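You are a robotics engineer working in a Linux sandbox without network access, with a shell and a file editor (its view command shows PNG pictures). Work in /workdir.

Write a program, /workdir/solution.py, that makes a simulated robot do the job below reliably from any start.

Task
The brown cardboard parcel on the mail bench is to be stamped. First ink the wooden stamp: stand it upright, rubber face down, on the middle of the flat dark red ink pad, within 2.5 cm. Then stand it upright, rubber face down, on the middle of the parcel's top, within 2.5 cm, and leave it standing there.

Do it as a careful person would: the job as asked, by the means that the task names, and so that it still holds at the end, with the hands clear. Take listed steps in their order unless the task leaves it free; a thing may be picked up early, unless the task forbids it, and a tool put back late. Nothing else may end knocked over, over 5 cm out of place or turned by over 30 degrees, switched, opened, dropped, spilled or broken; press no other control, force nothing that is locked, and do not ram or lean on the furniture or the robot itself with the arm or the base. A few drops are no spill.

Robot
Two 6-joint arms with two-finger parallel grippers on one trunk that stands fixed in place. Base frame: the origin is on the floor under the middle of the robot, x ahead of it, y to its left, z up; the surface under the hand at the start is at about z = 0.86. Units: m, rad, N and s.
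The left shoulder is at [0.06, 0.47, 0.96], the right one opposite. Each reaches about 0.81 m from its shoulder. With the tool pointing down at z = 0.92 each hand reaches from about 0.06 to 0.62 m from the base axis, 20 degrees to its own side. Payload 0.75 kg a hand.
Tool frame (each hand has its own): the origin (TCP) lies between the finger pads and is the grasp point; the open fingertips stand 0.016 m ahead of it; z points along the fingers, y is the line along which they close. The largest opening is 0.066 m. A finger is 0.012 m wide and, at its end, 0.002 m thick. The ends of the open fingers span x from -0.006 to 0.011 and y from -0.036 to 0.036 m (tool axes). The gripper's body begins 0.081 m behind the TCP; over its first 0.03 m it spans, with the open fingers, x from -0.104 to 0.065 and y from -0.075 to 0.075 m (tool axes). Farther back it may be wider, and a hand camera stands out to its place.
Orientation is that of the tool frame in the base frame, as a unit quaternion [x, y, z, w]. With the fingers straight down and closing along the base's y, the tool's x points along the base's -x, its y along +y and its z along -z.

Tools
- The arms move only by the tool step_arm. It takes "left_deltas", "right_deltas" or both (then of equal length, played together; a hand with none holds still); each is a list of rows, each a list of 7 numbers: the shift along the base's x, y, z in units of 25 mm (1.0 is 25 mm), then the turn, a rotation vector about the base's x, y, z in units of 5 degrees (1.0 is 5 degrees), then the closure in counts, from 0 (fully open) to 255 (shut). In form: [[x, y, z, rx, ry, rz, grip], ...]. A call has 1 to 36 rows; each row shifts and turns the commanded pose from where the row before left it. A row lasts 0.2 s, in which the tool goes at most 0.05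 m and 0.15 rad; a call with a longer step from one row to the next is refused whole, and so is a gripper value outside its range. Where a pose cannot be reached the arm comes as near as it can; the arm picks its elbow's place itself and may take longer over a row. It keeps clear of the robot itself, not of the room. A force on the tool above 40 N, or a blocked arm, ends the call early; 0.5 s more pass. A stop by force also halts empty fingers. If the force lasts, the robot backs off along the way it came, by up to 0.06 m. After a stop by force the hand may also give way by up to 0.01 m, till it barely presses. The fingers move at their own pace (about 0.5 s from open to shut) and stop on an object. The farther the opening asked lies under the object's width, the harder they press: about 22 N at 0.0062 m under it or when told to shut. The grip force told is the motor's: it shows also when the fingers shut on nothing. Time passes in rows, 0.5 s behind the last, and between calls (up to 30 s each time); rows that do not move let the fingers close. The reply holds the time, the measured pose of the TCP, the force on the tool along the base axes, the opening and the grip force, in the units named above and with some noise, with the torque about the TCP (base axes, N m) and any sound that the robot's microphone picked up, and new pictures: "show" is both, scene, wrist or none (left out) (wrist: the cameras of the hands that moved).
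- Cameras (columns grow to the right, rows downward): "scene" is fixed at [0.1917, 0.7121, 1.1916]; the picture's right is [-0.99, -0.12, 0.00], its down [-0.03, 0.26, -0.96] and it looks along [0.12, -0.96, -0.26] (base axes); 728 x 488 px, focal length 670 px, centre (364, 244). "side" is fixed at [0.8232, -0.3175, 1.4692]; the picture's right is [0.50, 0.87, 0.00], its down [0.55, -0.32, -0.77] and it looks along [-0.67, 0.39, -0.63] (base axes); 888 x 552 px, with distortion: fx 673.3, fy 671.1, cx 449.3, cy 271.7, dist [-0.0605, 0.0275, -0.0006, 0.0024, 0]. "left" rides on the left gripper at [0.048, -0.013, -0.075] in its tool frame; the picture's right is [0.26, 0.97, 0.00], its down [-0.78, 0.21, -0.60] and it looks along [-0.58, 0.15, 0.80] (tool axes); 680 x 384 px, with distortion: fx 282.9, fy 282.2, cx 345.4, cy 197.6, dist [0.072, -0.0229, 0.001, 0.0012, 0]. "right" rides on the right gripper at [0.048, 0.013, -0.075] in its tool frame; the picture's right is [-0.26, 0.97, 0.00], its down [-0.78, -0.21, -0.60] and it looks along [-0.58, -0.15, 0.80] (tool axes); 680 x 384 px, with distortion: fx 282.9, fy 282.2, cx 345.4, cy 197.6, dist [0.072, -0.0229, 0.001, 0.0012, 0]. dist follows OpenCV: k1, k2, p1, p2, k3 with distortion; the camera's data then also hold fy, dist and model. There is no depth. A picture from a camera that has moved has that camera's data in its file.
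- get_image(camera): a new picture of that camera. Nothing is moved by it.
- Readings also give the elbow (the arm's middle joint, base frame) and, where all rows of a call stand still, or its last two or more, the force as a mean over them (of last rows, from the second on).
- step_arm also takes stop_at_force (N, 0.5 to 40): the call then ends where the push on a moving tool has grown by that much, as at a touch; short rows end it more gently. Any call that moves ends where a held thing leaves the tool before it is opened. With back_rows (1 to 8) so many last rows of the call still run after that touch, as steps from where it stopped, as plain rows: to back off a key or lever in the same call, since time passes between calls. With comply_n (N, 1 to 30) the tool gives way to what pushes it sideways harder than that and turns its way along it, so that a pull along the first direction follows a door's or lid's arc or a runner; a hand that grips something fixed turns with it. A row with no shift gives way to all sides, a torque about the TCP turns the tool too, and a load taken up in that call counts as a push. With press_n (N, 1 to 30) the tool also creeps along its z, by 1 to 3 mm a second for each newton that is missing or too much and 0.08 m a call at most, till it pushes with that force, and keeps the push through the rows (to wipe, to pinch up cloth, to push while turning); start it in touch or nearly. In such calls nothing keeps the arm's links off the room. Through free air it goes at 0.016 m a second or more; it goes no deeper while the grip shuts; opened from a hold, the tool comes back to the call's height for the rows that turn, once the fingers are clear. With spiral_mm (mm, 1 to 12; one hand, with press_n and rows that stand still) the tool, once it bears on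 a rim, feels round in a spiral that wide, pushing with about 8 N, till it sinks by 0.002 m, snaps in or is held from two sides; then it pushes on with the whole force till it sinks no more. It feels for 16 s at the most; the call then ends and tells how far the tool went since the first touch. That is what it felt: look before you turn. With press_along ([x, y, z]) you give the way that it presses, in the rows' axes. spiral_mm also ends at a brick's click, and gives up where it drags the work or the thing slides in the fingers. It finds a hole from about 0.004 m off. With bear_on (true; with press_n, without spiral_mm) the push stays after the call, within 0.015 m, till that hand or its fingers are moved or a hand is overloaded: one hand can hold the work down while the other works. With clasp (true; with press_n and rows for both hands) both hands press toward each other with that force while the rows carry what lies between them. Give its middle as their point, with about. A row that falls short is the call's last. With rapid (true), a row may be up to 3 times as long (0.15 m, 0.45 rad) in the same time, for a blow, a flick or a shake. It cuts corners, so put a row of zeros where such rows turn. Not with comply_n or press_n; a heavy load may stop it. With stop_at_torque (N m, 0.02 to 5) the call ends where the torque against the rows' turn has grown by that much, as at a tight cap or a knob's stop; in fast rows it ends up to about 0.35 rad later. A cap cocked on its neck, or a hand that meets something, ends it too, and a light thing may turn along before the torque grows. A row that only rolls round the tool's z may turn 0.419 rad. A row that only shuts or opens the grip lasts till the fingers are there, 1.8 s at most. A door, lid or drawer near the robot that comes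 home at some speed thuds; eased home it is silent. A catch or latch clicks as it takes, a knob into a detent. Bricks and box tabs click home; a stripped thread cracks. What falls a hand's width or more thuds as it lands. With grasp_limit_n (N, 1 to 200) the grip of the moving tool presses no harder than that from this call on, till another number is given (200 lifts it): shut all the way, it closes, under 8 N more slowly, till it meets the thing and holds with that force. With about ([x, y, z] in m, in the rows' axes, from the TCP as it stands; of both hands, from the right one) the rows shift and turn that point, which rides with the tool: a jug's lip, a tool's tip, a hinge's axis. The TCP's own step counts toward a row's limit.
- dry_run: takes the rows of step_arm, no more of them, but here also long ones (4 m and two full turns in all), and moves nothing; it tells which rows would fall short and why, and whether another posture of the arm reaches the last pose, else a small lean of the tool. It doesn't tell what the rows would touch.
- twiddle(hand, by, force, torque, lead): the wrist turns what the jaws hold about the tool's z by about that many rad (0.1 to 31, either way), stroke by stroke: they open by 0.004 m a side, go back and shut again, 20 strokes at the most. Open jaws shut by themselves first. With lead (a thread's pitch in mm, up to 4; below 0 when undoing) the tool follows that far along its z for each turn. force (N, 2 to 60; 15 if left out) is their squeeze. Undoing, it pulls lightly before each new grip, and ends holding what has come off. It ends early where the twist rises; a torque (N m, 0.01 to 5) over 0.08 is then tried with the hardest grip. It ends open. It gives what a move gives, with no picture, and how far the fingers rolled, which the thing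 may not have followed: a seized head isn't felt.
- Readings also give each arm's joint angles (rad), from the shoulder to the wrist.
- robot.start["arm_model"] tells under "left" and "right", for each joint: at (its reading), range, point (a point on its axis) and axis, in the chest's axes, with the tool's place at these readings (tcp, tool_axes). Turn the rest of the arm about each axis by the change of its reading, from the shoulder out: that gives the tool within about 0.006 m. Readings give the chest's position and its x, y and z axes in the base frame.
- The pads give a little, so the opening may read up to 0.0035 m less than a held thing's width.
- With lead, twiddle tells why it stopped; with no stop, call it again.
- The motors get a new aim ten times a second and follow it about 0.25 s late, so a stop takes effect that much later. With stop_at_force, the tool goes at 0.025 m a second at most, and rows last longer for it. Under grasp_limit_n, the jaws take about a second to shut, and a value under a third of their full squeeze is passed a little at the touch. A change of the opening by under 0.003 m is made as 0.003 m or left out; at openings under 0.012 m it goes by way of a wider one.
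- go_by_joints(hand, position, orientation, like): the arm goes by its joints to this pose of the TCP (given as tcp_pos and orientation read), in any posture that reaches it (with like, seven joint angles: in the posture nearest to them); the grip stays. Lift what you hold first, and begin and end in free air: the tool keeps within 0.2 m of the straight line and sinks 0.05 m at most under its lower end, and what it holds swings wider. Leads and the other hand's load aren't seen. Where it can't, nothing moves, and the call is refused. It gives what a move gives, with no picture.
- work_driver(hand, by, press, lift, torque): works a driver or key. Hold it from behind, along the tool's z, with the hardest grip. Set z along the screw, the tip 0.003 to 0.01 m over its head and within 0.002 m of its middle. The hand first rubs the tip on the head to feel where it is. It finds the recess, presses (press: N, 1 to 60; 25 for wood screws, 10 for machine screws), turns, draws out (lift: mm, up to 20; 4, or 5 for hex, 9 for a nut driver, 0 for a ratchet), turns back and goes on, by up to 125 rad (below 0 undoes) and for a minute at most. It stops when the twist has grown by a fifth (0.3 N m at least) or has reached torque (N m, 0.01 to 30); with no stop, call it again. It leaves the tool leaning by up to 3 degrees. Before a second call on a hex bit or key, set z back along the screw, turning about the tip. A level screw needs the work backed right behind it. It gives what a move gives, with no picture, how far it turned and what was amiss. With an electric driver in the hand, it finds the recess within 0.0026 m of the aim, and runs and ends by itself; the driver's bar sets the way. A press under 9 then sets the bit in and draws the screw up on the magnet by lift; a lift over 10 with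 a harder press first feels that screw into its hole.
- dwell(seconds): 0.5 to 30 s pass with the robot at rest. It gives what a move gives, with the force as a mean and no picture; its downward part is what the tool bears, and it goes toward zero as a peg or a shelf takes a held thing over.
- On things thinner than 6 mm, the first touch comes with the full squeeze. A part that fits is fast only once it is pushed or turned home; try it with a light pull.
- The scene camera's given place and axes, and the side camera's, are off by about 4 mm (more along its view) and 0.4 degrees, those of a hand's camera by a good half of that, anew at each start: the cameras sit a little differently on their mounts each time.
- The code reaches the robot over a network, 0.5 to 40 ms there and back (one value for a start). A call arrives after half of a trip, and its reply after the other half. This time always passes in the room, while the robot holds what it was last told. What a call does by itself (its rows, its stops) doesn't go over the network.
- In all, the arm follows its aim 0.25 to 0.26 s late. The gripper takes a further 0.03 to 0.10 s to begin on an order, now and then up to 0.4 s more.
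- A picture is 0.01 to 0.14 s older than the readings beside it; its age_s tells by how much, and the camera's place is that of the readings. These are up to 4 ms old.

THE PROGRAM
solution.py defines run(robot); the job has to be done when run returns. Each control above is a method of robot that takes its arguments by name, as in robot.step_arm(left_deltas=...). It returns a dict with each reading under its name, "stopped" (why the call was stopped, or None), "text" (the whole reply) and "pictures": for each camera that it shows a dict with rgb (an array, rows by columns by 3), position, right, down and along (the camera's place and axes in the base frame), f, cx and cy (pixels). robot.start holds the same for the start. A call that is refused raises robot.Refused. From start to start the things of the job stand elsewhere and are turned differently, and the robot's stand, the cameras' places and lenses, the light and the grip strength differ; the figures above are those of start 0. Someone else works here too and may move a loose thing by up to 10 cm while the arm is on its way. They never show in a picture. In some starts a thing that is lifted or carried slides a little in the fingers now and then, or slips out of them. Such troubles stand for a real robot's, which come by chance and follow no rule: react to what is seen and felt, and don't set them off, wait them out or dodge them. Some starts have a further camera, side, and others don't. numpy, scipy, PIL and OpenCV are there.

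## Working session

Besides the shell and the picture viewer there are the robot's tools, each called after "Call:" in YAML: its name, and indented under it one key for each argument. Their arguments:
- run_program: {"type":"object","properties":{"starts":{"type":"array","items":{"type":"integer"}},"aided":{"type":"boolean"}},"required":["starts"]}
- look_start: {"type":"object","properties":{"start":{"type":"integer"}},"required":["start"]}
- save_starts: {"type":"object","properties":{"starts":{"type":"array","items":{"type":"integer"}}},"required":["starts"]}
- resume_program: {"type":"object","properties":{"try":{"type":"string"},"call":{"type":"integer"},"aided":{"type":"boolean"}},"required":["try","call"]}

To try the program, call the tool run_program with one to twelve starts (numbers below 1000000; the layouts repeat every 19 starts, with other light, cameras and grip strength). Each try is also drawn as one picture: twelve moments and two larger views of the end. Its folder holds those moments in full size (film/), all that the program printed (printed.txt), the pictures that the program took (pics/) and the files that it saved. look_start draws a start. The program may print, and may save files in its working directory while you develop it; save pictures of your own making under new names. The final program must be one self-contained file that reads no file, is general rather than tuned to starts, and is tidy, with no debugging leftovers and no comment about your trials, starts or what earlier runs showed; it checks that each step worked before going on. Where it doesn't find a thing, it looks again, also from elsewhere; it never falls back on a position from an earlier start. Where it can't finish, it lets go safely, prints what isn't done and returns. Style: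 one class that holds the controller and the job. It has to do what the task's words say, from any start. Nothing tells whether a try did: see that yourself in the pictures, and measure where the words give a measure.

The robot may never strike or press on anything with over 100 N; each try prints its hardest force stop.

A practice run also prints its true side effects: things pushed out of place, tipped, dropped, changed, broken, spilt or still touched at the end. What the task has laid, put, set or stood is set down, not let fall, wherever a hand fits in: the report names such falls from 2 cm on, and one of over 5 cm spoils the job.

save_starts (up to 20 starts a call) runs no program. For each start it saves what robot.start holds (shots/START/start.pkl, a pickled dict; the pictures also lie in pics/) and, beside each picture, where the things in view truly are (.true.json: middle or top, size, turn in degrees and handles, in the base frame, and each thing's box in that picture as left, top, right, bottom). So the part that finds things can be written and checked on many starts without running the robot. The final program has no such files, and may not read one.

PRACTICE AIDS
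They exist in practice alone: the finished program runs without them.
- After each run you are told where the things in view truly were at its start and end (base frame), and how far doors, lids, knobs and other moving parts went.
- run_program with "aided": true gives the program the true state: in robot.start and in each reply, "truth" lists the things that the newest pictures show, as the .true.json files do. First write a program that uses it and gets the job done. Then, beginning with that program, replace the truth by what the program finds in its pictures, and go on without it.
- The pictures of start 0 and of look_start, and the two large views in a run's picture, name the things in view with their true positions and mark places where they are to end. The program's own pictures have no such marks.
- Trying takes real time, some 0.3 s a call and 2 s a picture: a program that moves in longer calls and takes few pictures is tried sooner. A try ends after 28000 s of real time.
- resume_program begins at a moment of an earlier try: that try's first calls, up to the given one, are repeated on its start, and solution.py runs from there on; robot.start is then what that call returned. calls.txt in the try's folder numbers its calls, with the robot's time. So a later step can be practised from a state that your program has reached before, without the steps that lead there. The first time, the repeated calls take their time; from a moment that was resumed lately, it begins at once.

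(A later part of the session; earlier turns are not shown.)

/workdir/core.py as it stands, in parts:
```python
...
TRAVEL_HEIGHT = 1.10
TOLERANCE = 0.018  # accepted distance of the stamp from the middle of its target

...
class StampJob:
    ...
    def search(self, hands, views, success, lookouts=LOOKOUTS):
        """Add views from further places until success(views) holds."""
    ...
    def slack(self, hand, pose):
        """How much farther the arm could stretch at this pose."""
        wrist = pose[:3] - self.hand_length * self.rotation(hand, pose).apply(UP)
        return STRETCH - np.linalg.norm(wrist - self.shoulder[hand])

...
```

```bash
                                             orientation=self.rotation(hand, pose).as_quat().tolist())
        self.command[hand] = pose

    def aim(self, hand, point):
        """Place an empty hand so that its camera shows the point in the gap between the fingers."""
        way = point[:2] - self.shoulder[hand][:2]
        distance = np.linalg.norm(way)
        radius = np.clip(distance - 0.24, 0.2, 0.5)
        tilt = np.arctan2(distance - radius + 0.06, TRAVEL_HEIGHT + 0.06 - point[2]) - np.radians(36)
        self.travel(hand, np.r_[self.shoulder[hand][:2] + unit(way) * radius, TRAVEL_HEIGHT, 0, 0, tilt])

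    # Handling the stamp

    def clearance(self, hand, pose):
        """The least distance of the open gripper from the bench and the parcel."""
        corners = [(x, side * y, z) for side in (-1, 1) for x, y, z in (
            (0, 0.036, 0.016), (0.012, 0.05, -0.02), (0.015, 0.065, -0.05), (0.065, 0.03, -0.08),
            (0.03, 0.075, -0.08), (0.065, 0.03, -0.11), (-0.104, 0.03, -0.08))]
        points = pose[:3] + self.rotation(hand, pose).apply(corners)
        over_parcel = np.maximum(self.outside('parcel', points), points[:, 2] - top_of('parcel'))
        return min(over_parcel.min(), points[:, 2].min() - BENCH)

    def plan(self, knob, foot):
        """The hand and angles that suit both the knob and the place it goes to, with their cost; None if none do."""
        options = []
        for hand in HANDS:
            for tilt in np.radians(np.arange(8, 71, 2)):
                pick = self.grasp_pose(hand, knob, (0, 0, tilt))
                put = self.grasp_pose(hand, foot + (KNOB + 0.015) * UP, (0, 0, tilt))
                slack = min(self.slack(hand, pick) - 0.008, self.slack(hand, put))
                clearance = min(self.clearance(hand, self.grasp_pose(hand, knob, pick[3:], back)) for back in (0, 0.04))
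                if slack > 0 and clearance > -0.005:
                    cost = tilt + 25 * max(0, 0.025 - slack) + 60 * max(0, 0.018 - clearance)
                    options.append(SimpleNamespace(cost=cost, hand=hand, angles=pick[3:]))
        return min(options, key=lambda option: option.cost, default=None)

    def free_spot(self):
        """A place on the bench between the arms, as far as can be from pad and parcel."""
        spots = self.grid((0.27, -0.12), (0.40, 0.13), 0.01, BENCH).reshape(-1, 3)
        room = np.minimum(self.outside('parcel', spots) - 0.03, self.outside('pad', spots))
        return spots[np.argmax(np.minimum(room, 0.07) - 0.1 * abs(spots[:, 1]) - 0.05 * spots[:, 0])]

    def sight_knob(self, hand, knob, axis, doubt):
        """Where the hand's own camera sees the knob that is expected near this place."""
        view, = self.look([hand])
        starts = knob + doubt * np.array([(0, 0), (1, 0), (-1, 0), (0, 1), (0, -1)]) @ across(knob - view.eye)
        fit = max((self.fit_handle(view, start, axis, 0.6 * doubt) for start in starts), key=lambda fit: fit.score)
        if fit.score < 0.45 or np.linalg.norm(fit.place - knob) > 0.015 + 2 * doubt:
            raise RuntimeError('the stamp is not where it was seen')
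        return fit.place

    def pick(self, hand, angles):
        """Close in on the knob under the hand's own camera and grip it."""
        stamp = self.things['stamp']
        axis = UP if stamp.upright else stamp.axis
        first_angles = angles - [0, 0, np.clip(angles[2] - 0.5, 0, 0.5)]
        self.travel(hand, self.grasp_pose(hand, stamp.place, first_angles, 0.09))
        knob = self.sight_knob(hand, stamp.place, axis, 0.02)
        for standoff, doubt in ((0.06, 0.015), (0.032, 0.006)):
            self.settle(hand, self.grasp_pose(hand, knob, angles, standoff), within=0.003)
            knob = self.sight_knob(hand, knob, axis, doubt)
        for _ in range(4):
            self.settle(hand, self.grasp_pose(hand, knob, angles), pace=0.008)
            knob = self.sight_knob(hand, knob, axis, 0.004)
            pose = self.measured(hand)
            miss = self.rotation(hand, pose).inv().apply(knob - pose[:3]) - GRIP_POINT
            if np.linalg.norm(miss * [1, 1, 0.5]) < 0.0025:
                break
        if np.linalg.norm(miss * [1, 1, 0.5]) > 0.006:
            raise RuntimeError('the fingers did not get round the knob')
        self.origin = knob - KNOB * UP
        self.set_grip(hand, 255)
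        if not self.holding(hand):
            raise RuntimeError('the fingers shut on nothing')

    def foot(self, hand):
        """Where the foot of the held stamp is by the arm's readings."""
        pose = self.measured(hand)
        return pose[:3] + self.rotation(hand, pose).apply(GRIP_POINT) - KNOB * UP

    def bring(self, hand, foot, **how):
        """Move the held stamp's foot to a place."""
        self.settle(hand, self.grasp_pose(hand, foot + KNOB * UP, self.command[hand][3:]), **how)
        if not self.holding(hand):
            raise RuntimeError('the stamp slipped out of the fingers')

    def carry(self, hand, foot):
        """Lift the stamp clear of what lies on the way and take it to just above a place."""
        start = self.foot(hand)
        past_parcel = self.outside('parcel', np.linspace(start, foot, 20)).min() < 0.06
        height = top_of('parcel' if past_parcel else 'pad') + 0.035
        self.bring(hand, np.r_[start[:2], height], within=0.008)
        for share in (0.5, 1):
            self.bring(hand, np.r_[(start + share * (foot - start))[:2], height], within=0.006, pace=0.02)

    def align(self, hand, other, kind):
        """Centre the held stamp over a box, watched by the other hand and the fixed cameras.

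        Returns the place of the box's middle by this arm's readings, or None if the arm cannot reach it.
        """
        middle = self.things[kind].place
        self.aim(other, middle)
        for attempt in range(6):
            before = self.things[kind].place
            lookouts = before + np.array([(0, 0.07, 0), (0, -0.07, 0), (0.08, 0, 0), (-0.08, 0, 0)])
            if not self.search([other], self.look(self.fixed + [other]), lambda seen: self.locate(kind, seen), lookouts):
                raise RuntimeError(f'the {kind} is not in sight')
            box, foot = self.things[kind], self.foot(hand)
            handles = [self.fit_handle(fit.view, fit.place + foot - box.place + KNOB * UP, UP, 0.012) for fit in box.fits]
            guess = foot - (middle if np.linalg.norm(box.place - before) < 0.025 else box.place)
            offset = self.offset(kind, [fit for fit in handles if fit.score > 0.3], guess, (0.015, 0.015, 0.006))
            middle = foot - (guess if offset is None else offset)
            short = -self.slack(hand, self.grasp_pose(hand, middle + (KNOB + 0.005) * UP, self.command[hand][3:]))
            if short > 0.012:
                return None
            miss = np.linalg.norm((foot - middle)[:2])
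            if attempt and miss < 0.005 + max(0, short + 0.006) + 0.001 * attempt:
                return middle
            if miss > 0.03:
                self.carry(hand, middle)
                self.aim(other, box.place)
            self.bring(hand, middle + 0.02 * UP, within=0.002)
        raise RuntimeError(f'the stamp could not be centred over the {kind}')

    def set_down(self, hand, foot):
        """Lower the stamp until the arm stops sinking, let go and back away."""
        self.bring(hand, foot + 0.012 * UP, within=0.003, pace=0.008)
        heights = [self.foot(hand)[2]]
        for _ in range(24):
            error = (foot - self.foot(hand))[:2] * (heights[-1] > foot[2] + 0.003)
            self.move(hand, self.command[hand] + np.r_[np.clip(error / 2, -0.002, 0.002), -0.003, 0, 0, 0], rest=1)
            heights.append(self.foot(hand)[2])
            steps = 2 if heights[-1] < foot[2] + 0.007 else 6
            if len(heights) > steps and heights[-1 - steps] - heights[-1] < 0.001 * steps:
                break
        else:
            raise RuntimeError('the stamp met no surface')
        self.move(hand, self.command[hand] + [0, 0, 0.004, 0, 0, 0], rest=1)
        self.withdraw(hand)

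    def withdraw(self, hand):
        """Open the fingers and draw them back and up."""
        if self.grip[hand]:
            self.set_grip(hand, 0)
        pose = self.command[hand]
        self.move(hand, pose + np.r_[0.03 * UP - 0.07 * self.rotation(hand, pose).apply(UP), 0, 0, 0], pace=0.01)

    def transfer(self, kind):
        """Stand the stamp on a box, or on the way there if no single arm reaches both."""
        knob, foot = self.things['stamp'].place, self.things[kind].place
        plan = self.plan(knob, foot)
        if plan is None:
            kind, foot = None, self.free_spot()
            plan = self.plan(knob, foot)
        if plan is None:
            raise RuntimeError('the stamp is out of reach')
        hand, other = plan.hand, HANDS[plan.hand == 'left']
        self.park(other)
        self.pick(hand, plan.angles)
        self.carry(hand, foot)
        if kind:
            foot = self.align(hand, other, kind)
        if foot is None:
            raise RuntimeError(f'the {kind} is out of reach of the {hand} arm')
        self.set_down(hand, foot)
        for either in (hand, other):
            self.aim(either, foot + 0.02 * UP)

    def stands_on(self, kind):
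        """Whether the stamp stands upright on the middle of a box, judged in views that show both."""
        def offset():
            stamp = self.things['stamp']
            guess = np.r_[(stamp.place - self.things[kind].place)[:2], 0]
            return self.offset(kind, stamp.fits, guess, (0.03, 0.03, 0.001))

        stamp = self.things['stamp']
        if not stamp.upright or stamp.on != kind:
            return False
        if offset() is None:
            self.search(HANDS, [], lambda seen: self.locate(kind, seen) and self.locate('stamp', seen) and offset() is not None)
        return offset() is not None and np.linalg.norm(offset()[:2]) < TOLERANCE

    def recover(self):
        """Put a held stamp back where it was taken, then bring both hands to rest."""
        for hand in HANDS:
            if self.grip[hand]:
                self.move(hand, self.command[hand])
            if self.holding(hand):
                self.park(HANDS[hand == 'left'])
                self.carry(hand, self.origin)
                self.set_down(hand, self.origin)
        for hand in sorted(HANDS, key=lambda hand: self.command[hand][2]):
            if self.command[hand][2] < TRAVEL_HEIGHT - 0.03:
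                self.withdraw(hand)
            self.grip[hand] = 0
            self.park(hand)
            self.reset(hand)

    # The job

    def advance(self, views):
        """Look, then do the next step. True once the inked stamp stands on the parcel."""
        self.survey(views)
        if not self.things['stamp'].upright:
            raise RuntimeError('the stamp is lying')
        self.inked = self.inked or self.stands_on('pad')
        if self.inked and self.stands_on('parcel'):
            return True
        self.transfer('parcel' if self.inked else 'pad')
        return False

    def run(self):
        views = [self.view(name, picture) for name, picture in self.robot.start['pictures'].items()]
        for hand in HANDS:
            self.reset(hand)
        done, upset = False, False
        for _ in range(8):
            try:
                if upset:
                    self.recover()
                    for hand in HANDS:
                        self.aim(hand, self.things['stamp'].place)
                upset = False
                done = self.advance(views or self.look(self.fixed + list(HANDS)))
            except (RuntimeError, self.robot.Refused) as setback:
                print('Setback:', setback)
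                upset = True
            views = None
            if done:
                break
        self.recover()
        print('Done.' if done else 'Not done.')


def run(robot):
    StampJob(robot).run()
E
cat > dbg.py <<'E'

# ---- development wrapper ----
import pickle, traceback
_NM={'pad':'ink pad','parcel':'parcel','stamp':'paid stamp'}
class _Spy:
    def __init__(s,robot):
        s.r=robot; s.start=robot.start; s.Refused=robot.Refused; s.log=[]; s.T={}; s.tag='start'; s.last=dict(robot.start); s.n=0; s.note(robot.start,'start',{}); s.f=open('dbg.txt','w')
    def note(s,r,name,kw):
        for t in r.get('truth',[]):
            if t['name'] in _NM.values():
                o=s.T.get(t['name'])
                if o and t['name']!='paid stamp' and np.linalg.norm(np.subtract(o['centre'],t['centre']))>0.004: s.say('### MOVED',t['name'],o['centre'],t['centre'],o['yaw'],t['yaw'])
                s.T[t['name']]=t
        s.last.update({k:v for k,v in r.items() if k not in('pictures','truth')})
        q=dict(s.last); q['pictures']=r.get('pictures',{}); q['truth']=list(s.T.values()); q['call']=name; q['n']=s.n
        s.log.append((s.tag,q))
        ex=[x for x in r.get('text','').split('\n') if not x.startswith(('clock','left_','right_','chest','left joints allow','right joints allow','stops so far'))] if name in('step_arm','go_by_joints') else []
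        if ex: s.say('!!',ex)
    def say(s,*a): print(f"{s.last['clock']:6.1f} #{s.n}",*a,file=s.f,flush=True)
    def __getattr__(s,name):
        def call(**kw):
            s.n+=1; r=getattr(s.r,name)(**kw); s.note(r,name,kw); return r
        return call
def _mm(v): return None if v is None else np.round(np.asarray(v)*1000).astype(int).tolist()
class _Dbg(StampJob):
    def tr(s,k):
        t=s.robot.T.get(_NM[k])
        if t is None: return np.full(3,np.nan_to_num(0))
        return np.r_[t['centre'][:2],t['foot_top_z'][1]] if k!='stamp' else np.array(t['centre'])+[0,0,0.022*np.cos(np.radians(t['tilt']))]
    def st(s):
        t=s.robot.T.get('paid stamp'); return '' if t is None else f"stamp {_mm(s.tr('stamp'))} tilt {t['tilt']} yaw {t['yaw']}"
    def locate(s,kind,views):
        ok=super().locate(kind,views); t=s.things.get(kind)
        s.robot.say('  locate',kind,ok,*([_mm(t.place),'err',_mm(t.place-s.tr(kind)),'ev %.2f'%t.evidence,[(f.view.name,round(float(f.score),2)) for f in t.fits],getattr(t,'on',''),getattr(t,'upright','')] if ok else []))
        return ok
    def offset(s,kind,handles,guess,doubt):
        o=super().offset(kind,handles,guess,doubt)
        s.robot.say('  offset',kind,_mm(o),'true',_mm(s.tr('stamp')-KNOB*UP-s.tr(kind)),'guess',_mm(guess),[(f.view.name,round(float(f.score),2)) for f in handles],s.st())
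        return o
    def sight_knob(s,hand,knob,axis,doubt):
        s.robot.tag='knob'
        try: k=super().sight_knob(hand,knob,axis,doubt)
        except RuntimeError: s.robot.say('  knob LOST',_mm(knob),s.st()); raise
        p=s.measured(hand); s.robot.say('  knob',hand,'tool',np.round(s.rotation(hand,p).inv().apply(k-p[:3])*1000,1),'moved',_mm(k-knob),'vs true',_mm(k-s.tr('stamp')),'lag',_mm((p-s.command[hand])[:3]))
        return k
    def pick(s,hand,angles):
        s.robot.say('PICK',hand,np.round(np.degrees(angles))); super().pick(hand,angles); s.robot.tag='carry'
        s.robot.say('  gripped',s.reply[hand+'_opening'],s.reply[hand+'_grip_force'],s.st())
    def bring(s,hand,foot,**how):
        try: super().bring(hand,foot,**how)
        finally: s.robot.say('  bring',_mm(foot),'err',_mm(s.foot(hand)-foot),'lag',_mm((s.measured(hand)-s.command[hand])[:3]),'open',s.reply[hand+'_opening'],'true-read',_mm(s.tr('stamp')-KNOB*UP-s.foot(hand)),s.st()[-22:])
    def align(s,*a):
        s.robot.tag='hover'; return super().align(*a)
    def set_down(s,hand,foot):
        s.sd=(hand,foot,[]); s.robot.tag='down'
        try: super().set_down(hand,foot)
        finally: s.sd=None
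    def move(s,hand,*g,**k):
        super().move(hand,*g,**k)
        if getattr(s,'sd',None): s.sd[2].append((round(float(s.foot(hand)[2]-s.sd[1][2])*1000,1),round(s.reply[hand+'_force'][2])))
    def withdraw(s,hand):
        if getattr(s,'sd',None): s.robot.say('  down',s.sd[2],'open',s.reply[hand+'_opening'],s.st()); s.sd=None
        super().withdraw(hand); s.robot.say('  withdrawn',s.st())
    def survey(s,views):
        s.robot.say('SURVEY',s.st()); super().survey(views)
    def aim(s,*a):
        super().aim(*a)
        if s.robot.tag!='hover': s.robot.tag='survey'
    def stands_on(s,kind):
        ok=super().stands_on(kind)
        if ok: print(kind,'true offset',_mm((s.tr('stamp')-s.tr(kind))[:2]),'t',s.reply['clock'])
        return ok
    def recover(s):
        s.robot.say('RECOVER',s.st()); s.robot.tag='recover'; super().recover()
def run(robot):
    spy=_Spy(robot)
    try: _Dbg(spy).run()
    except Exception: traceback.print_exc()
    finally: pickle.dump(spy.log,open('log.pkl','wb'))
E
cat > mk.sh <<'E'
cat core.py dbg.py > solution.py
E
sh mk.sh
cat > ev2.py <<'E'
from dev import *
import core,sys,time
from core import *
from multiprocessing import Pool
cv2.setNumThreads(1)
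NM={'pad':'ink pad','parcel':'parcel','stamp':'paid stamp'}
def one(s):
    d,T=shot(s); T={t['name']:t for t in T}; out=[]
    j=StampJob(SimpleNamespace(start=d)); V=[j.view(c,p) for c,p in d['pictures'].items()]
    for views in(V,[v for v in V if v.name!='side']):
        t0=time.time(); row=[]
        for k in NM:
            t=T[NM[k]]; ok=j.locate(k,views); th=j.things.get(k)
            row.append((ok,round(float(np.linalg.norm(th.place[:2]-t['centre'][:2]))*1000),round(float(th.evidence),2),getattr(th,'upright',True),getattr(th,'on',None)))
        out.append(row)
    a=j.plan(np.r_[T['paid stamp']['centre'][:2],0.918],np.r_[T['ink pad']['centre'][:2],0.872]); b=j.plan(np.r_[T['ink pad']['centre'][:2],0.93],np.r_[T['parcel']['centre'][:2],0.93])
    return s,out,[p and (p.hand,round(np.degrees(p.angles[2])),round(p.cost,2)) for p in(a,b)],time.time()-t0
if __name__=='__main__':
    with Pool(2) as P: R=P.map(one,range(int(sys.argv[1])))
    for i in(0,1):
        for k,n in enumerate(NM):
            rs=[(r[0],*r[1][i][k]) for r in R]; E=[r[2] for r in rs if r[1]]
            print(['all','noside'][i],n,'err',np.percentile(E,[50,90,100]),'missing',[r[0] for r in rs if not r[1]],'odd',[r for r in rs if r[1] and(r[2]>25 or not r[4] or r[5])],'minev',sorted(r[3] for r in rs if r[1])[:3])
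    print('t',np.mean([r[3] for r in R]))
    for r in R[:19]: print(r[0],r[2])
E
OMP_NUM_THREADS=1 python ev2.py 80
```

```text
all pad err [ 4.  7. 11.] missing [] odd [] minev [0.35, 0.6, 0.66]
all parcel err [ 4.   6.1 10. ] missing [] odd [] minev [0.5, 0.52, 0.61]
all stamp err [ 3.   6.1 11. ] missing [] odd [] minev [0.34, 0.52, 0.59]
noside pad err [ 6. 11. 20.] missing [67] odd [] minev [0.32, 0.36, 0.43]
noside parcel err [ 6. 11. 15.] missing [] odd [] minev [0.26, 0.27, 0.33]
noside stamp err [ 6. 11. 22.] missing [2, 70, 75] odd [] minev [0.26, 0.34, 0.34]
t 3.297685515880585
0 [('left', 8, np.float64(0.14)), ('right', 50, np.float64(0.88))]
1 [('left', 8, np.float64(0.14)), ('right', 38, np.float64(0.66))]
2 [('left', 32, np.float64(0.62)), ('left', 40, np.float64(0.7))]
3 [('left', 40, np.float64(0.7)), ('right', 44, np.float64(0.77))]
4 [('left', 8, np.float64(0.14)), ('left', 18, np.float64(0.31))]
5 [('left', 32, np.float64(0.56)), ('right', 36, np.float64(0.63))]
6 [('left', 14, np.float64(0.26)), ('right', 46, np.float64(0.8))]
7 [('left', 8, np.float64(0.14)), ('right', 54, np.float64(0.94))]
8 [('left', 8, np.float64(0.14)), ('left', 26, np.float64(0.45))]
9 [('left', 26, np.float64(0.45)), ('right', 48, np.float64(0.84))]
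10 [('left', 8, np.float64(0.14)), ('left', 28, np.float64(0.49))]
11 [('left', 8, np.float64(0.14)), ('right', 44, np.float64(0.77))]
12 [('left', 16, np.float64(0.28)), ('left', 70, np.float64(1.76))]
13 [('left', 8, np.float64(0.14)), ('left', 26, np.float64(0.45))]
14 [('left', 8, np.float64(0.14)), ('left', 26, np.float64(0.45))]
15 [('left', 8, np.float64(0.14)), ('left', 36, np.float64(0.63))]
16 [('left', 8, np.float64(0.14)), ('left', 50, np.float64(0.9))]
17 [('left', 8, np.float64(0.14)), ('left', 52, np.float64(0.91))]
18 [('left', 8, np.float64(0.14)), ('left', 66, np.float64(1.17))]
```

```bash
cd /workdir && sh mk.sh && python -c "import ast;ast.parse(open('solution.py').read())" && wc -l core.py
```

```text
676 core.py
```

Call:
run_program:
  starts: [0,12]
  aided: true

```text
start 0: the program ran to its end; ended at 145 s after 114 calls; force stops 0; side effects: none; picture: runs/009_start0/film.png
truly, at the start (base frame, m): paid stamp middle [0.331, 0.174, 0.896], turned -90.0 degrees; ink pad middle [0.467, 0.11, 0.866], turned -77.0 degrees; parcel middle [0.381, -0.154, 0.895], turned 5.0 degrees; plastic card middle [0.515, 0.26, 0.861], turned -90.0 degrees; stationery drawer middle [0.386, 0.195, 0.735], slid to 0.0 (shut 0.0, open 0.336); dog tracker middle [0.58, 0.16, 0.87], turned -10.0 degrees; colored pencil middle [0.52, -0.3, 0.864], turned -90.0 degrees; gadget drawer middle [0.386, -0.215, 0.735], slid to 0.0 (shut 0.0, open 0.336); nickel coin middle [0.509, 0.37, 0.861], turned 123.0 degrees; plastic card middle [0.59, 0.26, 0.861], turned -91.0 degrees; colored pencil middle [0.56, -0.3, 0.864], turned -90.0 degrees; letter middle [0.63, -0.13, 0.861], turned -88.0 degrees; phone middle [0.63, 0.07, 0.865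], turned -82.0 degrees; dime coin middle [0.51, 0.426, 0.861], turned 68.0 degrees
truly, at the end (base frame, m): paid stamp middle [0.38, -0.152, 0.966], turned -108.0 degrees; ink pad middle [0.466, 0.111, 0.866], turned -77.0 degrees; parcel middle [0.381, -0.154, 0.895], turned 5.0 degrees; pencil sharpener crank middle [0.57, -0.41, 0.952], turned to 0.0 degrees (shut 0.0, open 360.0); nickel coin middle [0.509, 0.37, 0.861], turned 123.0 degrees; dime coin middle [0.51, 0.426, 0.861], turned 68.0 degrees; quarter coin middle [0.512, 0.459, 0.861], turned -90.0 degrees; colored pencil middle [0.52, -0.3, 0.864], turned -90.0 degrees; plastic card middle [0.515, 0.26, 0.861], turned -90.0 degrees; quarter coin middle [0.515, 0.507, 0.861], turned 67.0 degrees; colored pencil middle [0.56, -0.3, 0.864], turned -90.0 degrees; penny coin middle [0.577, 0.426, 0.861], turned 119.0 degrees; quarter coin middle [0.574, 0.464, 0.861], turned 1.0 degrees; plastic card middle [0.59, 0.26, 0.861], turned -91.0 degrees; penny coin middle [0.577, 0.508, 0.861], turned 45.0 degrees; gadget drawer middle [0.386, -0.215, 0.735], slid to 0.0 (shut 0.0, open 0.336)
truly, parts that move: stationery drawer slides from 0 (shut) to 336 (open) mm: 0 at the start, 0 to 0 on the way, 0 at the end; gadget drawer slides from 0 (shut) to 336 (open) mm: 0 at the start, 0 to 0 on the way, 0 at the end; pencil sharpener crank turns from 0 (shut) to 360 (open) degrees: 0 at the start, 0 to 0 on the way, 0 at the end; weather radio crank turns from 0 (shut) to 360 (open) degrees: 0 at the start, 0 to 0 on the way, 0 at the end; weather radio switch slides from 0 (shut) to 32 (open) mm: 0 at the start, 0 to 0 on the way, 0 at the end
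pad true offset [1, 2] t 64.1
parcel true offset [-1, 2] t 130.4
Done.

start 12: the program ran to its end; ended at 199 s after 149 calls; force stops 0; side effects: none; picture: runs/009_start12/film.png
truly, at the start (base frame, m): paid stamp middle [0.452, 0.016, 0.896], turned -90.0 degrees; ink pad middle [0.409, 0.236, 0.866], turned -9.0 degrees; parcel middle [0.39, -0.226, 0.895], turned -1.0 degrees; plastic card middle [0.515, 0.26, 0.861], turned -90.0 degrees; colored pencil middle [0.52, -0.3, 0.864], turned -90.0 degrees; stationery drawer middle [0.386, 0.195, 0.735], slid to 0.0 (shut 0.0, open 0.336); dog tracker middle [0.58, 0.16, 0.87], turned -10.0 degrees; colored pencil middle [0.56, -0.3, 0.864], turned -90.0 degrees; nickel coin middle [0.509, 0.37, 0.861], turned 123.0 degrees; plastic card middle [0.59, 0.26, 0.861], turned -91.0 degrees; letter middle [0.63, -0.13, 0.861], turned -88.0 degrees; phone middle [0.63, 0.07, 0.865], turned -82.0 degrees; pencil sharpener crank middle [0.57, -0.41, 0.952], turned to 0.0 degrees (shut 0.0, open 360.0)
truly, at the end (base frame, m): paid stamp middle [0.391, -0.227, 0.966], turned -135.0 degrees; ink pad middle [0.41, 0.237, 0.866], turned -9.0 degrees; parcel middle [0.39, -0.226, 0.895], turned -1.0 degrees; pencil sharpener crank middle [0.57, -0.41, 0.952], turned to 0.0 degrees (shut 0.0, open 360.0); nickel coin middle [0.509, 0.37, 0.861], turned 123.0 degrees; dime coin middle [0.51, 0.426, 0.861], turned 68.0 degrees; colored pencil middle [0.52, -0.3, 0.864], turned -90.0 degrees; quarter coin middle [0.512, 0.459, 0.861], turned -90.0 degrees; plastic card middle [0.515, 0.26, 0.861], turned -90.0 degrees; quarter coin middle [0.515, 0.507, 0.861], turned 67.0 degrees; colored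 pencil middle [0.56, -0.3, 0.864], turned -90.0 degrees; penny coin middle [0.577, 0.426, 0.861], turned 119.0 degrees; quarter coin middle [0.574, 0.464, 0.861], turned 1.0 degrees; plastic card middle [0.59, 0.26, 0.861], turned -91.0 degrees; penny coin middle [0.577, 0.508, 0.861], turned 45.0 degrees; gadget drawer middle [0.386, -0.215, 0.735], slid to 0.0 (shut 0.0, open 0.336)
truly, parts that move: stationery drawer slides from 0 (shut) to 336 (open) mm: 0 at the start, 0 to 0 on the way, 0 at the end; pencil sharpener crank turns from 0 (shut) to 360 (open) degrees: 0 at the start, 0 to 0 on the way, 0 at the end; weather radio crank turns from 0 (shut) to 360 (open) degrees: 0 at the start, 0 to 0 on the way, 0 at the end; weather radio switch slides from 0 (shut) to 32 (open) mm: 0 at the start, 0 to 0 on the way, 0 at the end; coin counter clear button slides from 0 (shut) to 2 (open) mm: -0 at the start, -0 to -0 on the way, -0 at the end; gadget drawer slides from 0 (shut) to 336 (open) mm: 0 at the start, 0 to 0 on the way, 0 at the end
pad true offset [1, 3] t 61.9
parcel true offset [1, -1] t 183.7
Done.
```

```bash
cd /workdir && cut -c1-260 runs/009_start0/dbg.txt; echo; cut -c1-260 runs/009_start12/dbg.txt | sed -n '28,200p'
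```

```text
   3.5 #2 SURVEY stamp [331, 174, 918] tilt 0 yaw -90.0
   3.5 #2   locate pad True [468, 107, 872] err [1, -3, 0] ev 0.98 [('scene', 0.52), ('left', 0.58), ('side', 0.45)]  
   3.5 #2   locate parcel True [380, -153, 930] err [-1, 1, 0] ev 0.83 [('scene', 0.47), ('right', 0.47), ('side', 0.54)]  
   3.5 #2   locate stamp True [332, 174, 918] err [1, 0, 0] ev 1.75 [('scene', 0.9), ('right', 0.63), ('left', 0.83), ('side', 0.86)] None True
   3.5 #2 PICK left [0. 0. 8.]
  11.9 #4   knob left tool [ 1.4  2.4 83.2] moved [0, 2, 2] vs true [1, 3, 2] lag [-1, 1, -1]
  13.6 #6   knob left tool [ 2.4 -2.6 56.4] moved [-1, -1, -1] vs true [0, 2, 1] lag [0, 1, -2]
  15.2 #8   knob left tool [ 1.3 -1.9 29.6] moved [0, -1, 0] vs true [-1, 1, 0] lag [0, 2, 0]
  17.2 #10   knob left tool [ 3.1 -2.3 -5.2] moved [-1, -1, 0] vs true [-2, 0, 1] lag [1, 1, -1]
  24.1 #18   knob left tool [ 4.  -0.5 -1.6] moved [0, 0, 0] vs true [-2, 0, 0] lag [-2, 1, -3]
  26.3 #19   gripped 0.0256 21.6 stamp [331, 173, 918] tilt 1 yaw -90.0
  29.0 #21   bring [331, 172, 907] err [1, 1, 0] lag [-2, 3, -20] open 0.0256 true-read [-2, 1, -3]  962] tilt 1 yaw -91.0
  31.4 #23   bring [399, 140, 907] err [1, -1, 5] lag [0, 2, -2] open 0.0256 true-read [0, 1, -2]  968] tilt 1 yaw -88.0
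  32.9 #24   bring [468, 107, 907] err [-2, -1, -5] lag [-2, 1, -8] open 0.0256 true-read [0, 2, -3]  957] tilt 0 yaw -86.0
  36.7 #28   locate pad True [467, 109, 872] err [0, -1, 0] ev 0.44 [('scene', 0.43), ('side', 0.27), ('right', 0.31)]  
  36.7 #28   offset pad [0, -3, 27] true [0, -2, 28] guess [-1, -1, 30] [('scene', 0.61), ('side', 0.54), ('right', 0.52)] stamp [467, 108, 958] tilt 0 yaw -86.0
  44.1 #35   bring [467, 110, 895] err [0, 0, -2] lag [-2, 0, -15] open 0.0256 true-read [0, 2, -3]  948] tilt 1 yaw -85.0
  44.1 #38   locate pad True [467, 110, 872] err [0, 0, 0] ev 0.44 [('scene', 0.41), ('side', 0.31), ('right', 0.29)]  
  44.1 #38   offset pad [1, 0, 17] true [0, 2, 18] guess [0, 0, 18] [('scene', 0.59), ('side', 0.45), ('right', 0.5)] stamp [467, 112, 948] tilt 1 yaw -85.0
  46.0 #39   bring [466, 110, 888] err [1, 0, 2] lag [-1, 1, -13] open 0.0256 true-read [0, 2, -3]  945] tilt 0 yaw -85.0
  54.4 #48   down [(14.0, 6), (11.8, 6), (7.6, 5), (5.1, 6), (2.9, 5), (2.1, 6), (-0.1, 6), (-1.1, 10), (-1.4, 13), (-1.3, 2)] open 0.0256 stamp [468, 112, 930] tilt 0 yaw -85.0
  59.0 #50   withdrawn stamp [468, 112, 930] tilt 0 yaw -85.0
  64.1 #56 SURVEY stamp [468, 112, 930] tilt 0 yaw -85.0
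  64.1 #56   locate pad True [469, 109, 872] err [2, -1, 0] ev 0.65 [('scene', 0.43), ('side', 0.36), ('left', 0.3), ('right', 0.33)]  
  64.1 #56   locate parcel True [379, -153, 930] err [-2, 1, 0] ev 0.65 [('scene', 0.46), ('side', 0.54), ('right', 0.3)]  
  64.1 #56   locate stamp True [469, 111, 930] err [1, -1, 0] ev 1.65 [('scene', 0.81), ('side', 0.74), ('left', 0.75), ('right', 0.82)] pad True
  64.1 #56   offset pad [0, 1, 0] true [1, 2, 0] guess [0, 3, 0] [('scene', 0.81), ('side', 0.74), ('left', 0.75), ('right', 0.82)] stamp [468, 112, 930] tilt 0 yaw -85.0
  64.1 #56   offset pad [0, 1, 0] true [1, 2, 0] guess [0, 3, 0] [('scene', 0.81), ('side', 0.74), ('left', 0.75), ('right', 0.82)] stamp [468, 112, 930] tilt 0 yaw -85.0
  64.1 #56   offset pad [0, 1, 0] true [1, 2, 0] guess [0, 3, 0] [('scene', 0.81), ('side', 0.74), ('left', 0.75), ('right', 0.82)] stamp [468, 112, 930] tilt 0 yaw -85.0
  73.1 #57 PICK left [ 0.  0. 50.]
  76.8 #59   knob left tool [ 1.7 -1.2 82.7] moved [-4, 0, 0] vs true [-3, -1, 0] lag [-1, -1, -3]
  80.9 #63   knob left tool [ 1.3 -8.3 57.5] moved [-5, -5, -1] vs true [-8, -7, -2] lag [-3, 3, -21]
  84.6 #67   knob left tool [ 1.2 -0.3 27.6] moved [-1, -1, 0] vs true [-8, -8, -1] lag [0, 2, -4]
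  90.2 #73   knob left tool [ 2.5 -0.6 -3.8] moved [0, 0, 0] vs true [-8, -8, -2] lag [-2, 0, -5]
  92.2 #74   gripped 0.0253 22.3 stamp [468, 112, 930] tilt 0 yaw -85.0
  95.7 #76   bring [461, 105, 965] err [1, 0, 0] lag [-1, 1, -29] open 0.0253 true-read [4, 4, 2] 1025] tilt 1 yaw -86.0
  99.7 #79   bring [420, -24, 965] err [-2, -1, -3] lag [-1, 0, -8] open 0.0253 true-read [6, 3, 2] 1022] tilt 1 yaw -98.0
 102.7 #81   bring [379, -153, 965] err [-1, -1, -1] lag [0, 2, -15] open 0.0253 true-read [5, 2, 2] 024] tilt 1 yaw -108.0
 105.5 #85   locate parcel True [381, -154, 930] err [0, 0, 0] ev 0.73 [('scene', 0.44), ('side', 0.47), ('right', 0.49)]  
 105.5 #85   offset parcel [3, 1, 37] true [3, 1, 36] guess [-1, -2, 35] [('scene', 0.67), ('side', 0.45), ('right', 0.44)] stamp [384, -153, 1024] tilt 1 yaw -108.0
 113.5 #92   bring [376, -156, 948] err [0, 0, -4] lag [0, 0, -24] open 0.0253 true-read [5, 2, 2] 004] tilt 1 yaw -108.0
 113.5 #95   locate parcel True [381, -154, 930] err [0, 0, 0] ev 0.69 [('scene', 0.41), ('side', 0.46), ('right', 0.49)]  
 113.5 #95   offset parcel [0, 0, 17] true [0, 0, 16] guess [0, 0, 16] [('scene', 0.64), ('side', 0.43), ('right', 0.36)] stamp [381, -154, 1004] tilt 1 yaw -108.0
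 115.7 #96   bring [376, -156, 940] err [0, 0, 0] lag [0, 0, -24] open 0.0253 true-read [5, 2, 1] 999] tilt 1 yaw -108.0
 121.3 #102   down [(12.2, 6), (10.0, 6), (3.4, 5), (1.0, 4), (0.4, 8), (0.3, 9), (0.8, -6)] open 0.025 stamp [380, -153, 988] tilt 1 yaw -108.0
 126.0 #104   withdrawn stamp [380, -152, 988] tilt 0 yaw -108.0
 130.4 #110 SURVEY stamp [380, -152, 988] tilt 0 yaw -108.0
 130.4 #110   locate pad True [466, 111, 872] err [0, 0, 0] ev 1.02 [('scene', 0.52), ('side', 0.45), ('left', 0.5), ('right', 0.44)]  
 130.4 #110   locate parcel True [382, -154, 930] err [1, 0, 0] ev 0.81 [('scene', 0.39), ('side', 0.5), ('left', 0.39), ('right', 0.43)]  
 130.4 #110   locate stamp True [381, -153, 988] err [1, -1, 0] ev 1.74 [('scene', 0.85), ('side', 0.72), ('left', 0.85), ('right', 0.8)] parcel True
 130.4 #110   offset parcel [-1, 2, 0] true [-1, 2, 0] guess [-1, 1, 0] [('scene', 0.85), ('side', 0.72), ('left', 0.85), ('right', 0.8)] stamp [380, -152, 988] tilt 0 yaw -108.0
 130.4 #110   offset parcel [-1, 2, 0] true [-1, 2, 0] guess [-1, 1, 0] [('scene', 0.85), ('side', 0.72), ('left', 0.85), ('right', 0.8)] stamp [380, -152, 988] tilt 0 yaw -108.0
 130.4 #110   offset parcel [-1, 2, 0] true [-1, 2, 0] guess [-1, 1, 0] [('scene', 0.85), ('side', 0.72), ('left', 0.85), ('right', 0.8)] stamp [380, -152, 988] tilt 0 yaw -108.0
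 130.4 #110 RECOVER stamp [380, -152, 988] tilt 0 yaw -108.0

  61.9 #52   offset pad [1, 1, 0] true [1, 3, 0] guess [0, 2, 0] [('scene', 0.86), ('side', 0.86), ('left', 0.78), ('right', 0.87)] stamp [411, 239, 930] tilt 0 yaw -72.0
  61.9 #52   offset pad [1, 1, 0] true [1, 3, 0] guess [0, 2, 0] [('scene', 0.86), ('side', 0.86), ('left', 0.78), ('right', 0.87)] stamp [411, 239, 930] tilt 0 yaw -72.0
  71.2 #53 PICK left [0. 0. 8.]
  74.9 #55   knob left tool [ 1.4 10.8 84. ] moved [4, 9, 1] vs true [6, 10, 1] lag [-2, 0, -1]
  81.1 #62   knob left tool [ 3.1 -2.9 58.9] moved [-2, -2, -1] vs true [4, 8, 0] lag [-2, 1, -4]
  83.6 #65   knob left tool [ 1.5 -3.  26.7] moved [-2, -3, 0] vs true [3, 4, 0] lag [0, -1, -1]
  85.4 #67   knob left tool [ 0.9 -3.6 -2.7] moved [-1, -3, -1] vs true [1, 2, -1] lag [-1, 0, 0]
  89.3 #72   knob left tool [ 2.5  0.6 -3.1] moved [0, 0, 0] vs true [2, 1, 0] lag [-3, -1, -5]
  91.5 #73   gripped 0.0248 33.0 stamp [412, 241, 930] tilt 0 yaw -73.0
  93.9 #75   bring [413, 240, 907] err [1, 0, 0] lag [-3, 0, -20] open 0.0248 true-read [-2, 0, 0]  965] tilt 2 yaw -73.0
  98.1 #78   bring [341, 120, 907] err [0, -2, -1] lag [-1, -1, -1] open 0.0247 true-read [0, 0, 0]  964] tilt 4 yaw -91.0
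 101.1 #80   bring [270, 0, 907] err [0, 0, 1] lag [-2, 3, -8] open 0.0247 true-read [0, 1, -1] 965] tilt 4 yaw -106.0
 107.3 #86   bring [270, 0, 872] err [0, -3, 1] lag [0, -1, -5] open 0.0247 true-read [1, 1, -1] 930] tilt 4 yaw -106.0
 112.8 #92   down [(17.3, 5), (7.0, 1), (6.9, -4), (16.4, -5), (15.0, 2), (12.9, 5), (8.8, 4), (5.6, 4), (3.1, 6), (2.4, 7), (1.4, 10), (1.5, 2)] open 0.0247 stamp [270, 0, 919] tilt 2 yaw -106.0
 117.4 #94   withdrawn stamp [271, 0, 918] tilt 0 yaw -106.0
 124.6 #100 SURVEY stamp [271, 0, 918] tilt 0 yaw -106.0
 124.6 #100   locate pad True [416, 238, 872] err [6, 1, 0] ev 1.39 [('scene', 0.63), ('side', 0.5), ('left', 0.61), ('right', 0.46)]  
 124.6 #100   locate parcel True [392, -228, 930] err [2, -2, 0] ev 1.15 [('scene', 0.56), ('side', 0.58), ('left', 0.46), ('right', 0.45)]  
 124.6 #100   locate stamp True [273, 0, 918] err [2, 0, 0] ev 1.83 [('scene', 0.83), ('side', 0.82), ('left', 0.86), ('right', 0.81)] None True
 133.2 #101 PICK right [0. 0. 8.]
 137.1 #103   knob right tool [-0.3  8.9 55.8] moved [-9, 1, 7] vs true [-7, 0, 7] lag [1, 1, -23]
 138.3 #105   knob right tool [-0.3  1.6 56. ] moved [0, 0, 0] vs true [-7, 1, 7] lag [2, 1, -23]
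 142.8 #110   knob right tool [ 2.  -2.4 27.6] moved [1, -1, -1] vs true [-6, -1, 6] lag [3, 0, -4]
 147.4 #115   knob right tool [ 1.5 -1.6 -4.4] moved [2, -1, 0] vs true [-4, -2, 5] lag [-2, -2, -4]
 149.6 #116   gripped 0.0248 32.9 stamp [269, 1, 919] tilt 2 yaw -106.0
 153.2 #118   bring [266, -1, 965] err [2, 1, 4] lag [2, 1, -20] open 0.0248 true-read [4, 2, -4] 023] tilt 3 yaw -107.0
 155.3 #119   bring [329, -115, 965] err [-2, 3, 2] lag [1, 4, -18] open 0.0246 true-read [6, 1, -3] 023] tilt 6 yaw -120.0
 157.4 #120   bring [392, -228, 965] err [0, 0, 2] lag [0, 5, -16] open 0.0244 true-read [7, 0, -1] 024] tilt 7 yaw -137.0
 161.7 #124   locate parcel True [393, -228, 930] err [3, -2, 0] ev 0.84 [('scene', 0.53), ('side', 0.53), ('left', 0.44)]  
 161.7 #124   offset parcel [10, -5, 37] true [8, -3, 36] guess [0, 0, 37] [('scene', 0.53), ('side', 0.5), ('left', 0.59)] stamp [398, -229, 1024] tilt 7 yaw -137.0
 165.5 #126   bring [381, -224, 951] err [1, 0, 1] lag [1, 2, -13] open 0.0244 true-read [7, 0, -2] 008] tilt 7 yaw -136.0
 165.5 #129   locate parcel True [393, -228, 930] err [3, -2, 0] ev 0.80 [('scene', 0.51), ('side', 0.53), ('left', 0.42)]  
 165.5 #129   offset parcel [1, 1, 21] true [-2, 2, 20] guess [1, 0, 21] [('scene', 0.54), ('side', 0.52), ('left', 0.57)] stamp [388, -224, 1008] tilt 7 yaw -136.0
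 168.3 #130   bring [381, -225, 943] err [-1, 0, 2] lag [0, 2, -11] open 0.0244 true-read [7, 0, -2] 001] tilt 7 yaw -135.0
 174.7 #137   down [(13.9, 4), (10.5, 3), (9.8, 4), (8.5, 4), (4.3, 4), (3.5, 6), (2.8, 7), (3.0, -2)] open 0.0244 stamp [387, -225, 990] tilt 7 yaw -135.0
 179.3 #139   withdrawn stamp [391, -227, 988] tilt 0 yaw -135.0
 183.7 #145 SURVEY stamp [391, -227, 988] tilt 0 yaw -135.0
 183.7 #145   locate pad True [412, 234, 872] err [2, -3, 0] ev 0.76 [('scene', 0.62), ('side', 0.5)]  
 183.7 #145   locate parcel True [392, -226, 930] err [2, 0, 0] ev 0.89 [('scene', 0.47), ('side', 0.48), ('left', 0.42), ('right', 0.41)]  
 183.7 #145   locate stamp True [392, -231, 988] err [1, -4, 0] ev 1.83 [('scene', 0.84), ('side', 0.82), ('left', 0.85), ('right', 0.83)] parcel True
 183.7 #145   offset parcel [1, -2, 0] true [1, -1, 0] guess [-1, -5, 0] [('scene', 0.84), ('side', 0.82), ('left', 0.85), ('right', 0.83)] stamp [391, -227, 988] tilt 0 yaw -135.0
 183.7 #145   offset parcel [1, -2, 0] true [1, -1, 0] guess [-1, -5, 0] [('scene', 0.84), ('side', 0.82), ('left', 0.85), ('right', 0.83)] stamp [391, -227, 988] tilt 0 yaw -135.0
 183.7 #145   offset parcel [1, -2, 0] true [1, -1, 0] guess [-1, -5, 0] [('scene', 0.84), ('side', 0.82), ('left', 0.85), ('right', 0.83)] stamp [391, -227, 988] tilt 0 yaw -135.0
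 183.7 #145 RECOVER stamp [391, -227, 988] tilt 0 yaw -135.0
```

View /workdir/runs/009_start12/film.png

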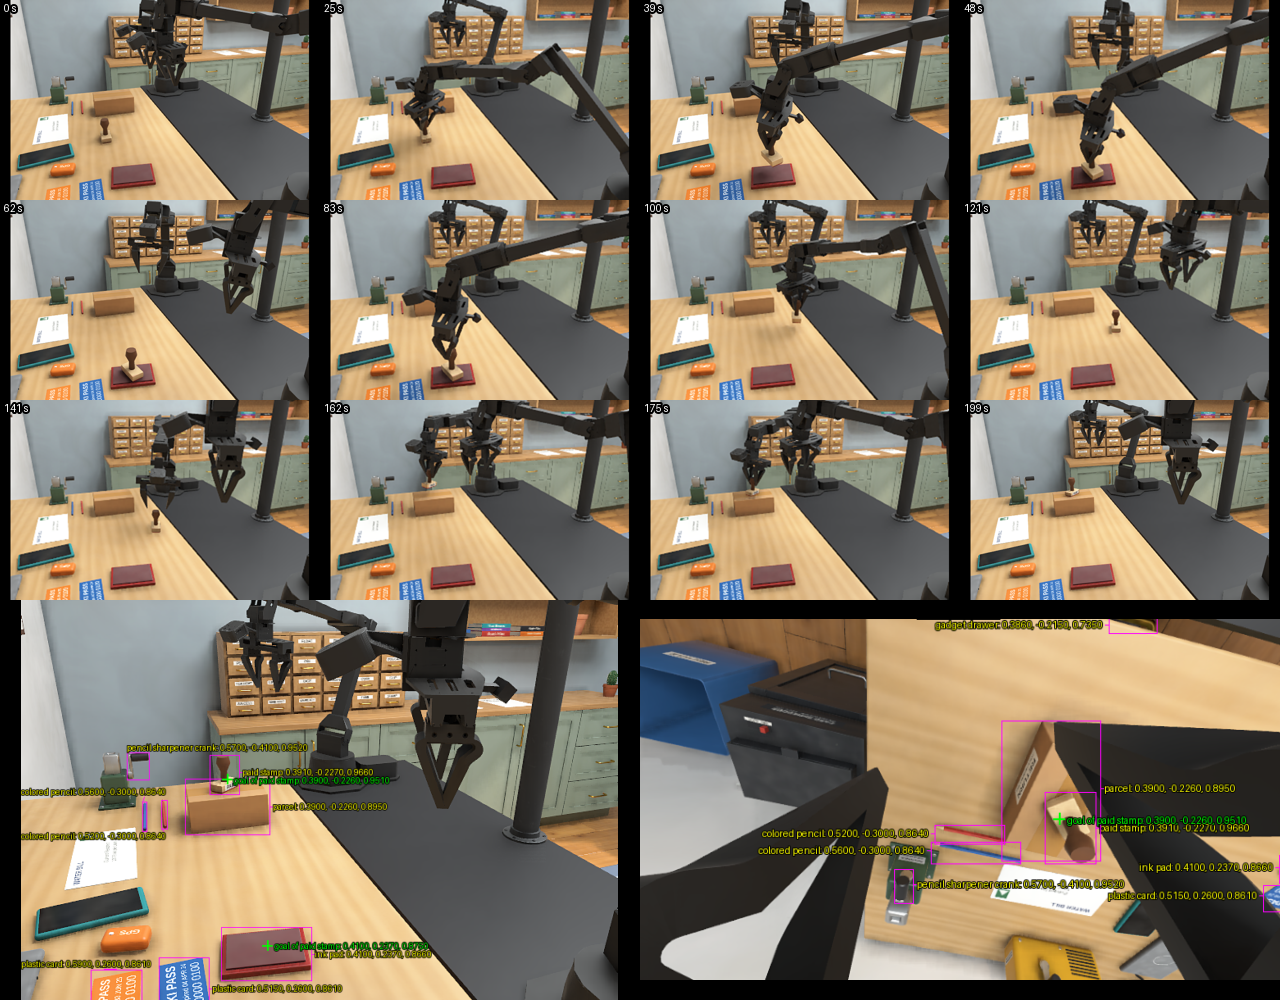

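```bash
cd /workdir && python - <<'E'
s=open('core.py').read()
s=s.replace("""                if slack > 0 and clearance > -0.005:
""","""                if self.slack(hand, pick) > 0.008 and slack > -0.012 and clearance > -0.005:
""")
s=s.replace("if short > 0.012:","if short > 0.014:").replace("TOLERANCE = 0.018 ","TOLERANCE = 0.02 ")
open('core.py','w').write(s)
s=open('dbg.py').read()
s=s.replace("s.r=robot; s.start=robot.start;","s.r=robot; s.start=dict(robot.start)\n        if round(robot.start['left_joint angles'][1]*1000)%3: s.start['pictures']={k:v for k,v in s.start['pictures'].items() if k!='side'}\n       ")
open('dbg.py','w').write(s)
E
sh mk.sh; python -c "import ast;ast.parse(open('solution.py').read())"
cat > brief.py <<'E'
import sys,re,glob
for d in sorted(sum([glob.glob('runs/'+a) for a in sys.argv[1:]],[])):
    L=open(d+'/dbg.txt').read().split('\n'); out=[]
    for l in L:
        t=l[:6].strip(); b=l[7:]
        if 'PICK' in l: out.append('\n   '+re.sub(r'\s+',' ',b))
        elif 'gripped' in l: m=re.search(r'gripped (\S+) (\S+).*tilt (\S+)',l); out.append(f'grip {m[1]} {m[2]}N t{m[3]}')
        elif ' down ' in l: m=re.search(r'open (\S+).*tilt (\S+)',l); z=re.findall(r'\(([-\d.]+), (-?\d+)\)',l); out.append(f'down z{z[-1][0]} F{z[-2][1]} n{len(z)} {m[1]} t{m[2]}')
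        elif '!!' in l or '###' in l or 'LOST' in l or ' False' in l: out.append('\n     '+b[:230])
        elif 'withdrawn' in l: out.append('-> t'+re.search(r'tilt (\S+)',l)[1])
    print(d[5:],'side' if any("'side'" in l for l in L) else 'noside',' | '.join(x.strip() for x in open(d+'/printed.txt').read().strip().split('\n'))[-400:],*out)
E
```

```text
(no output)
```

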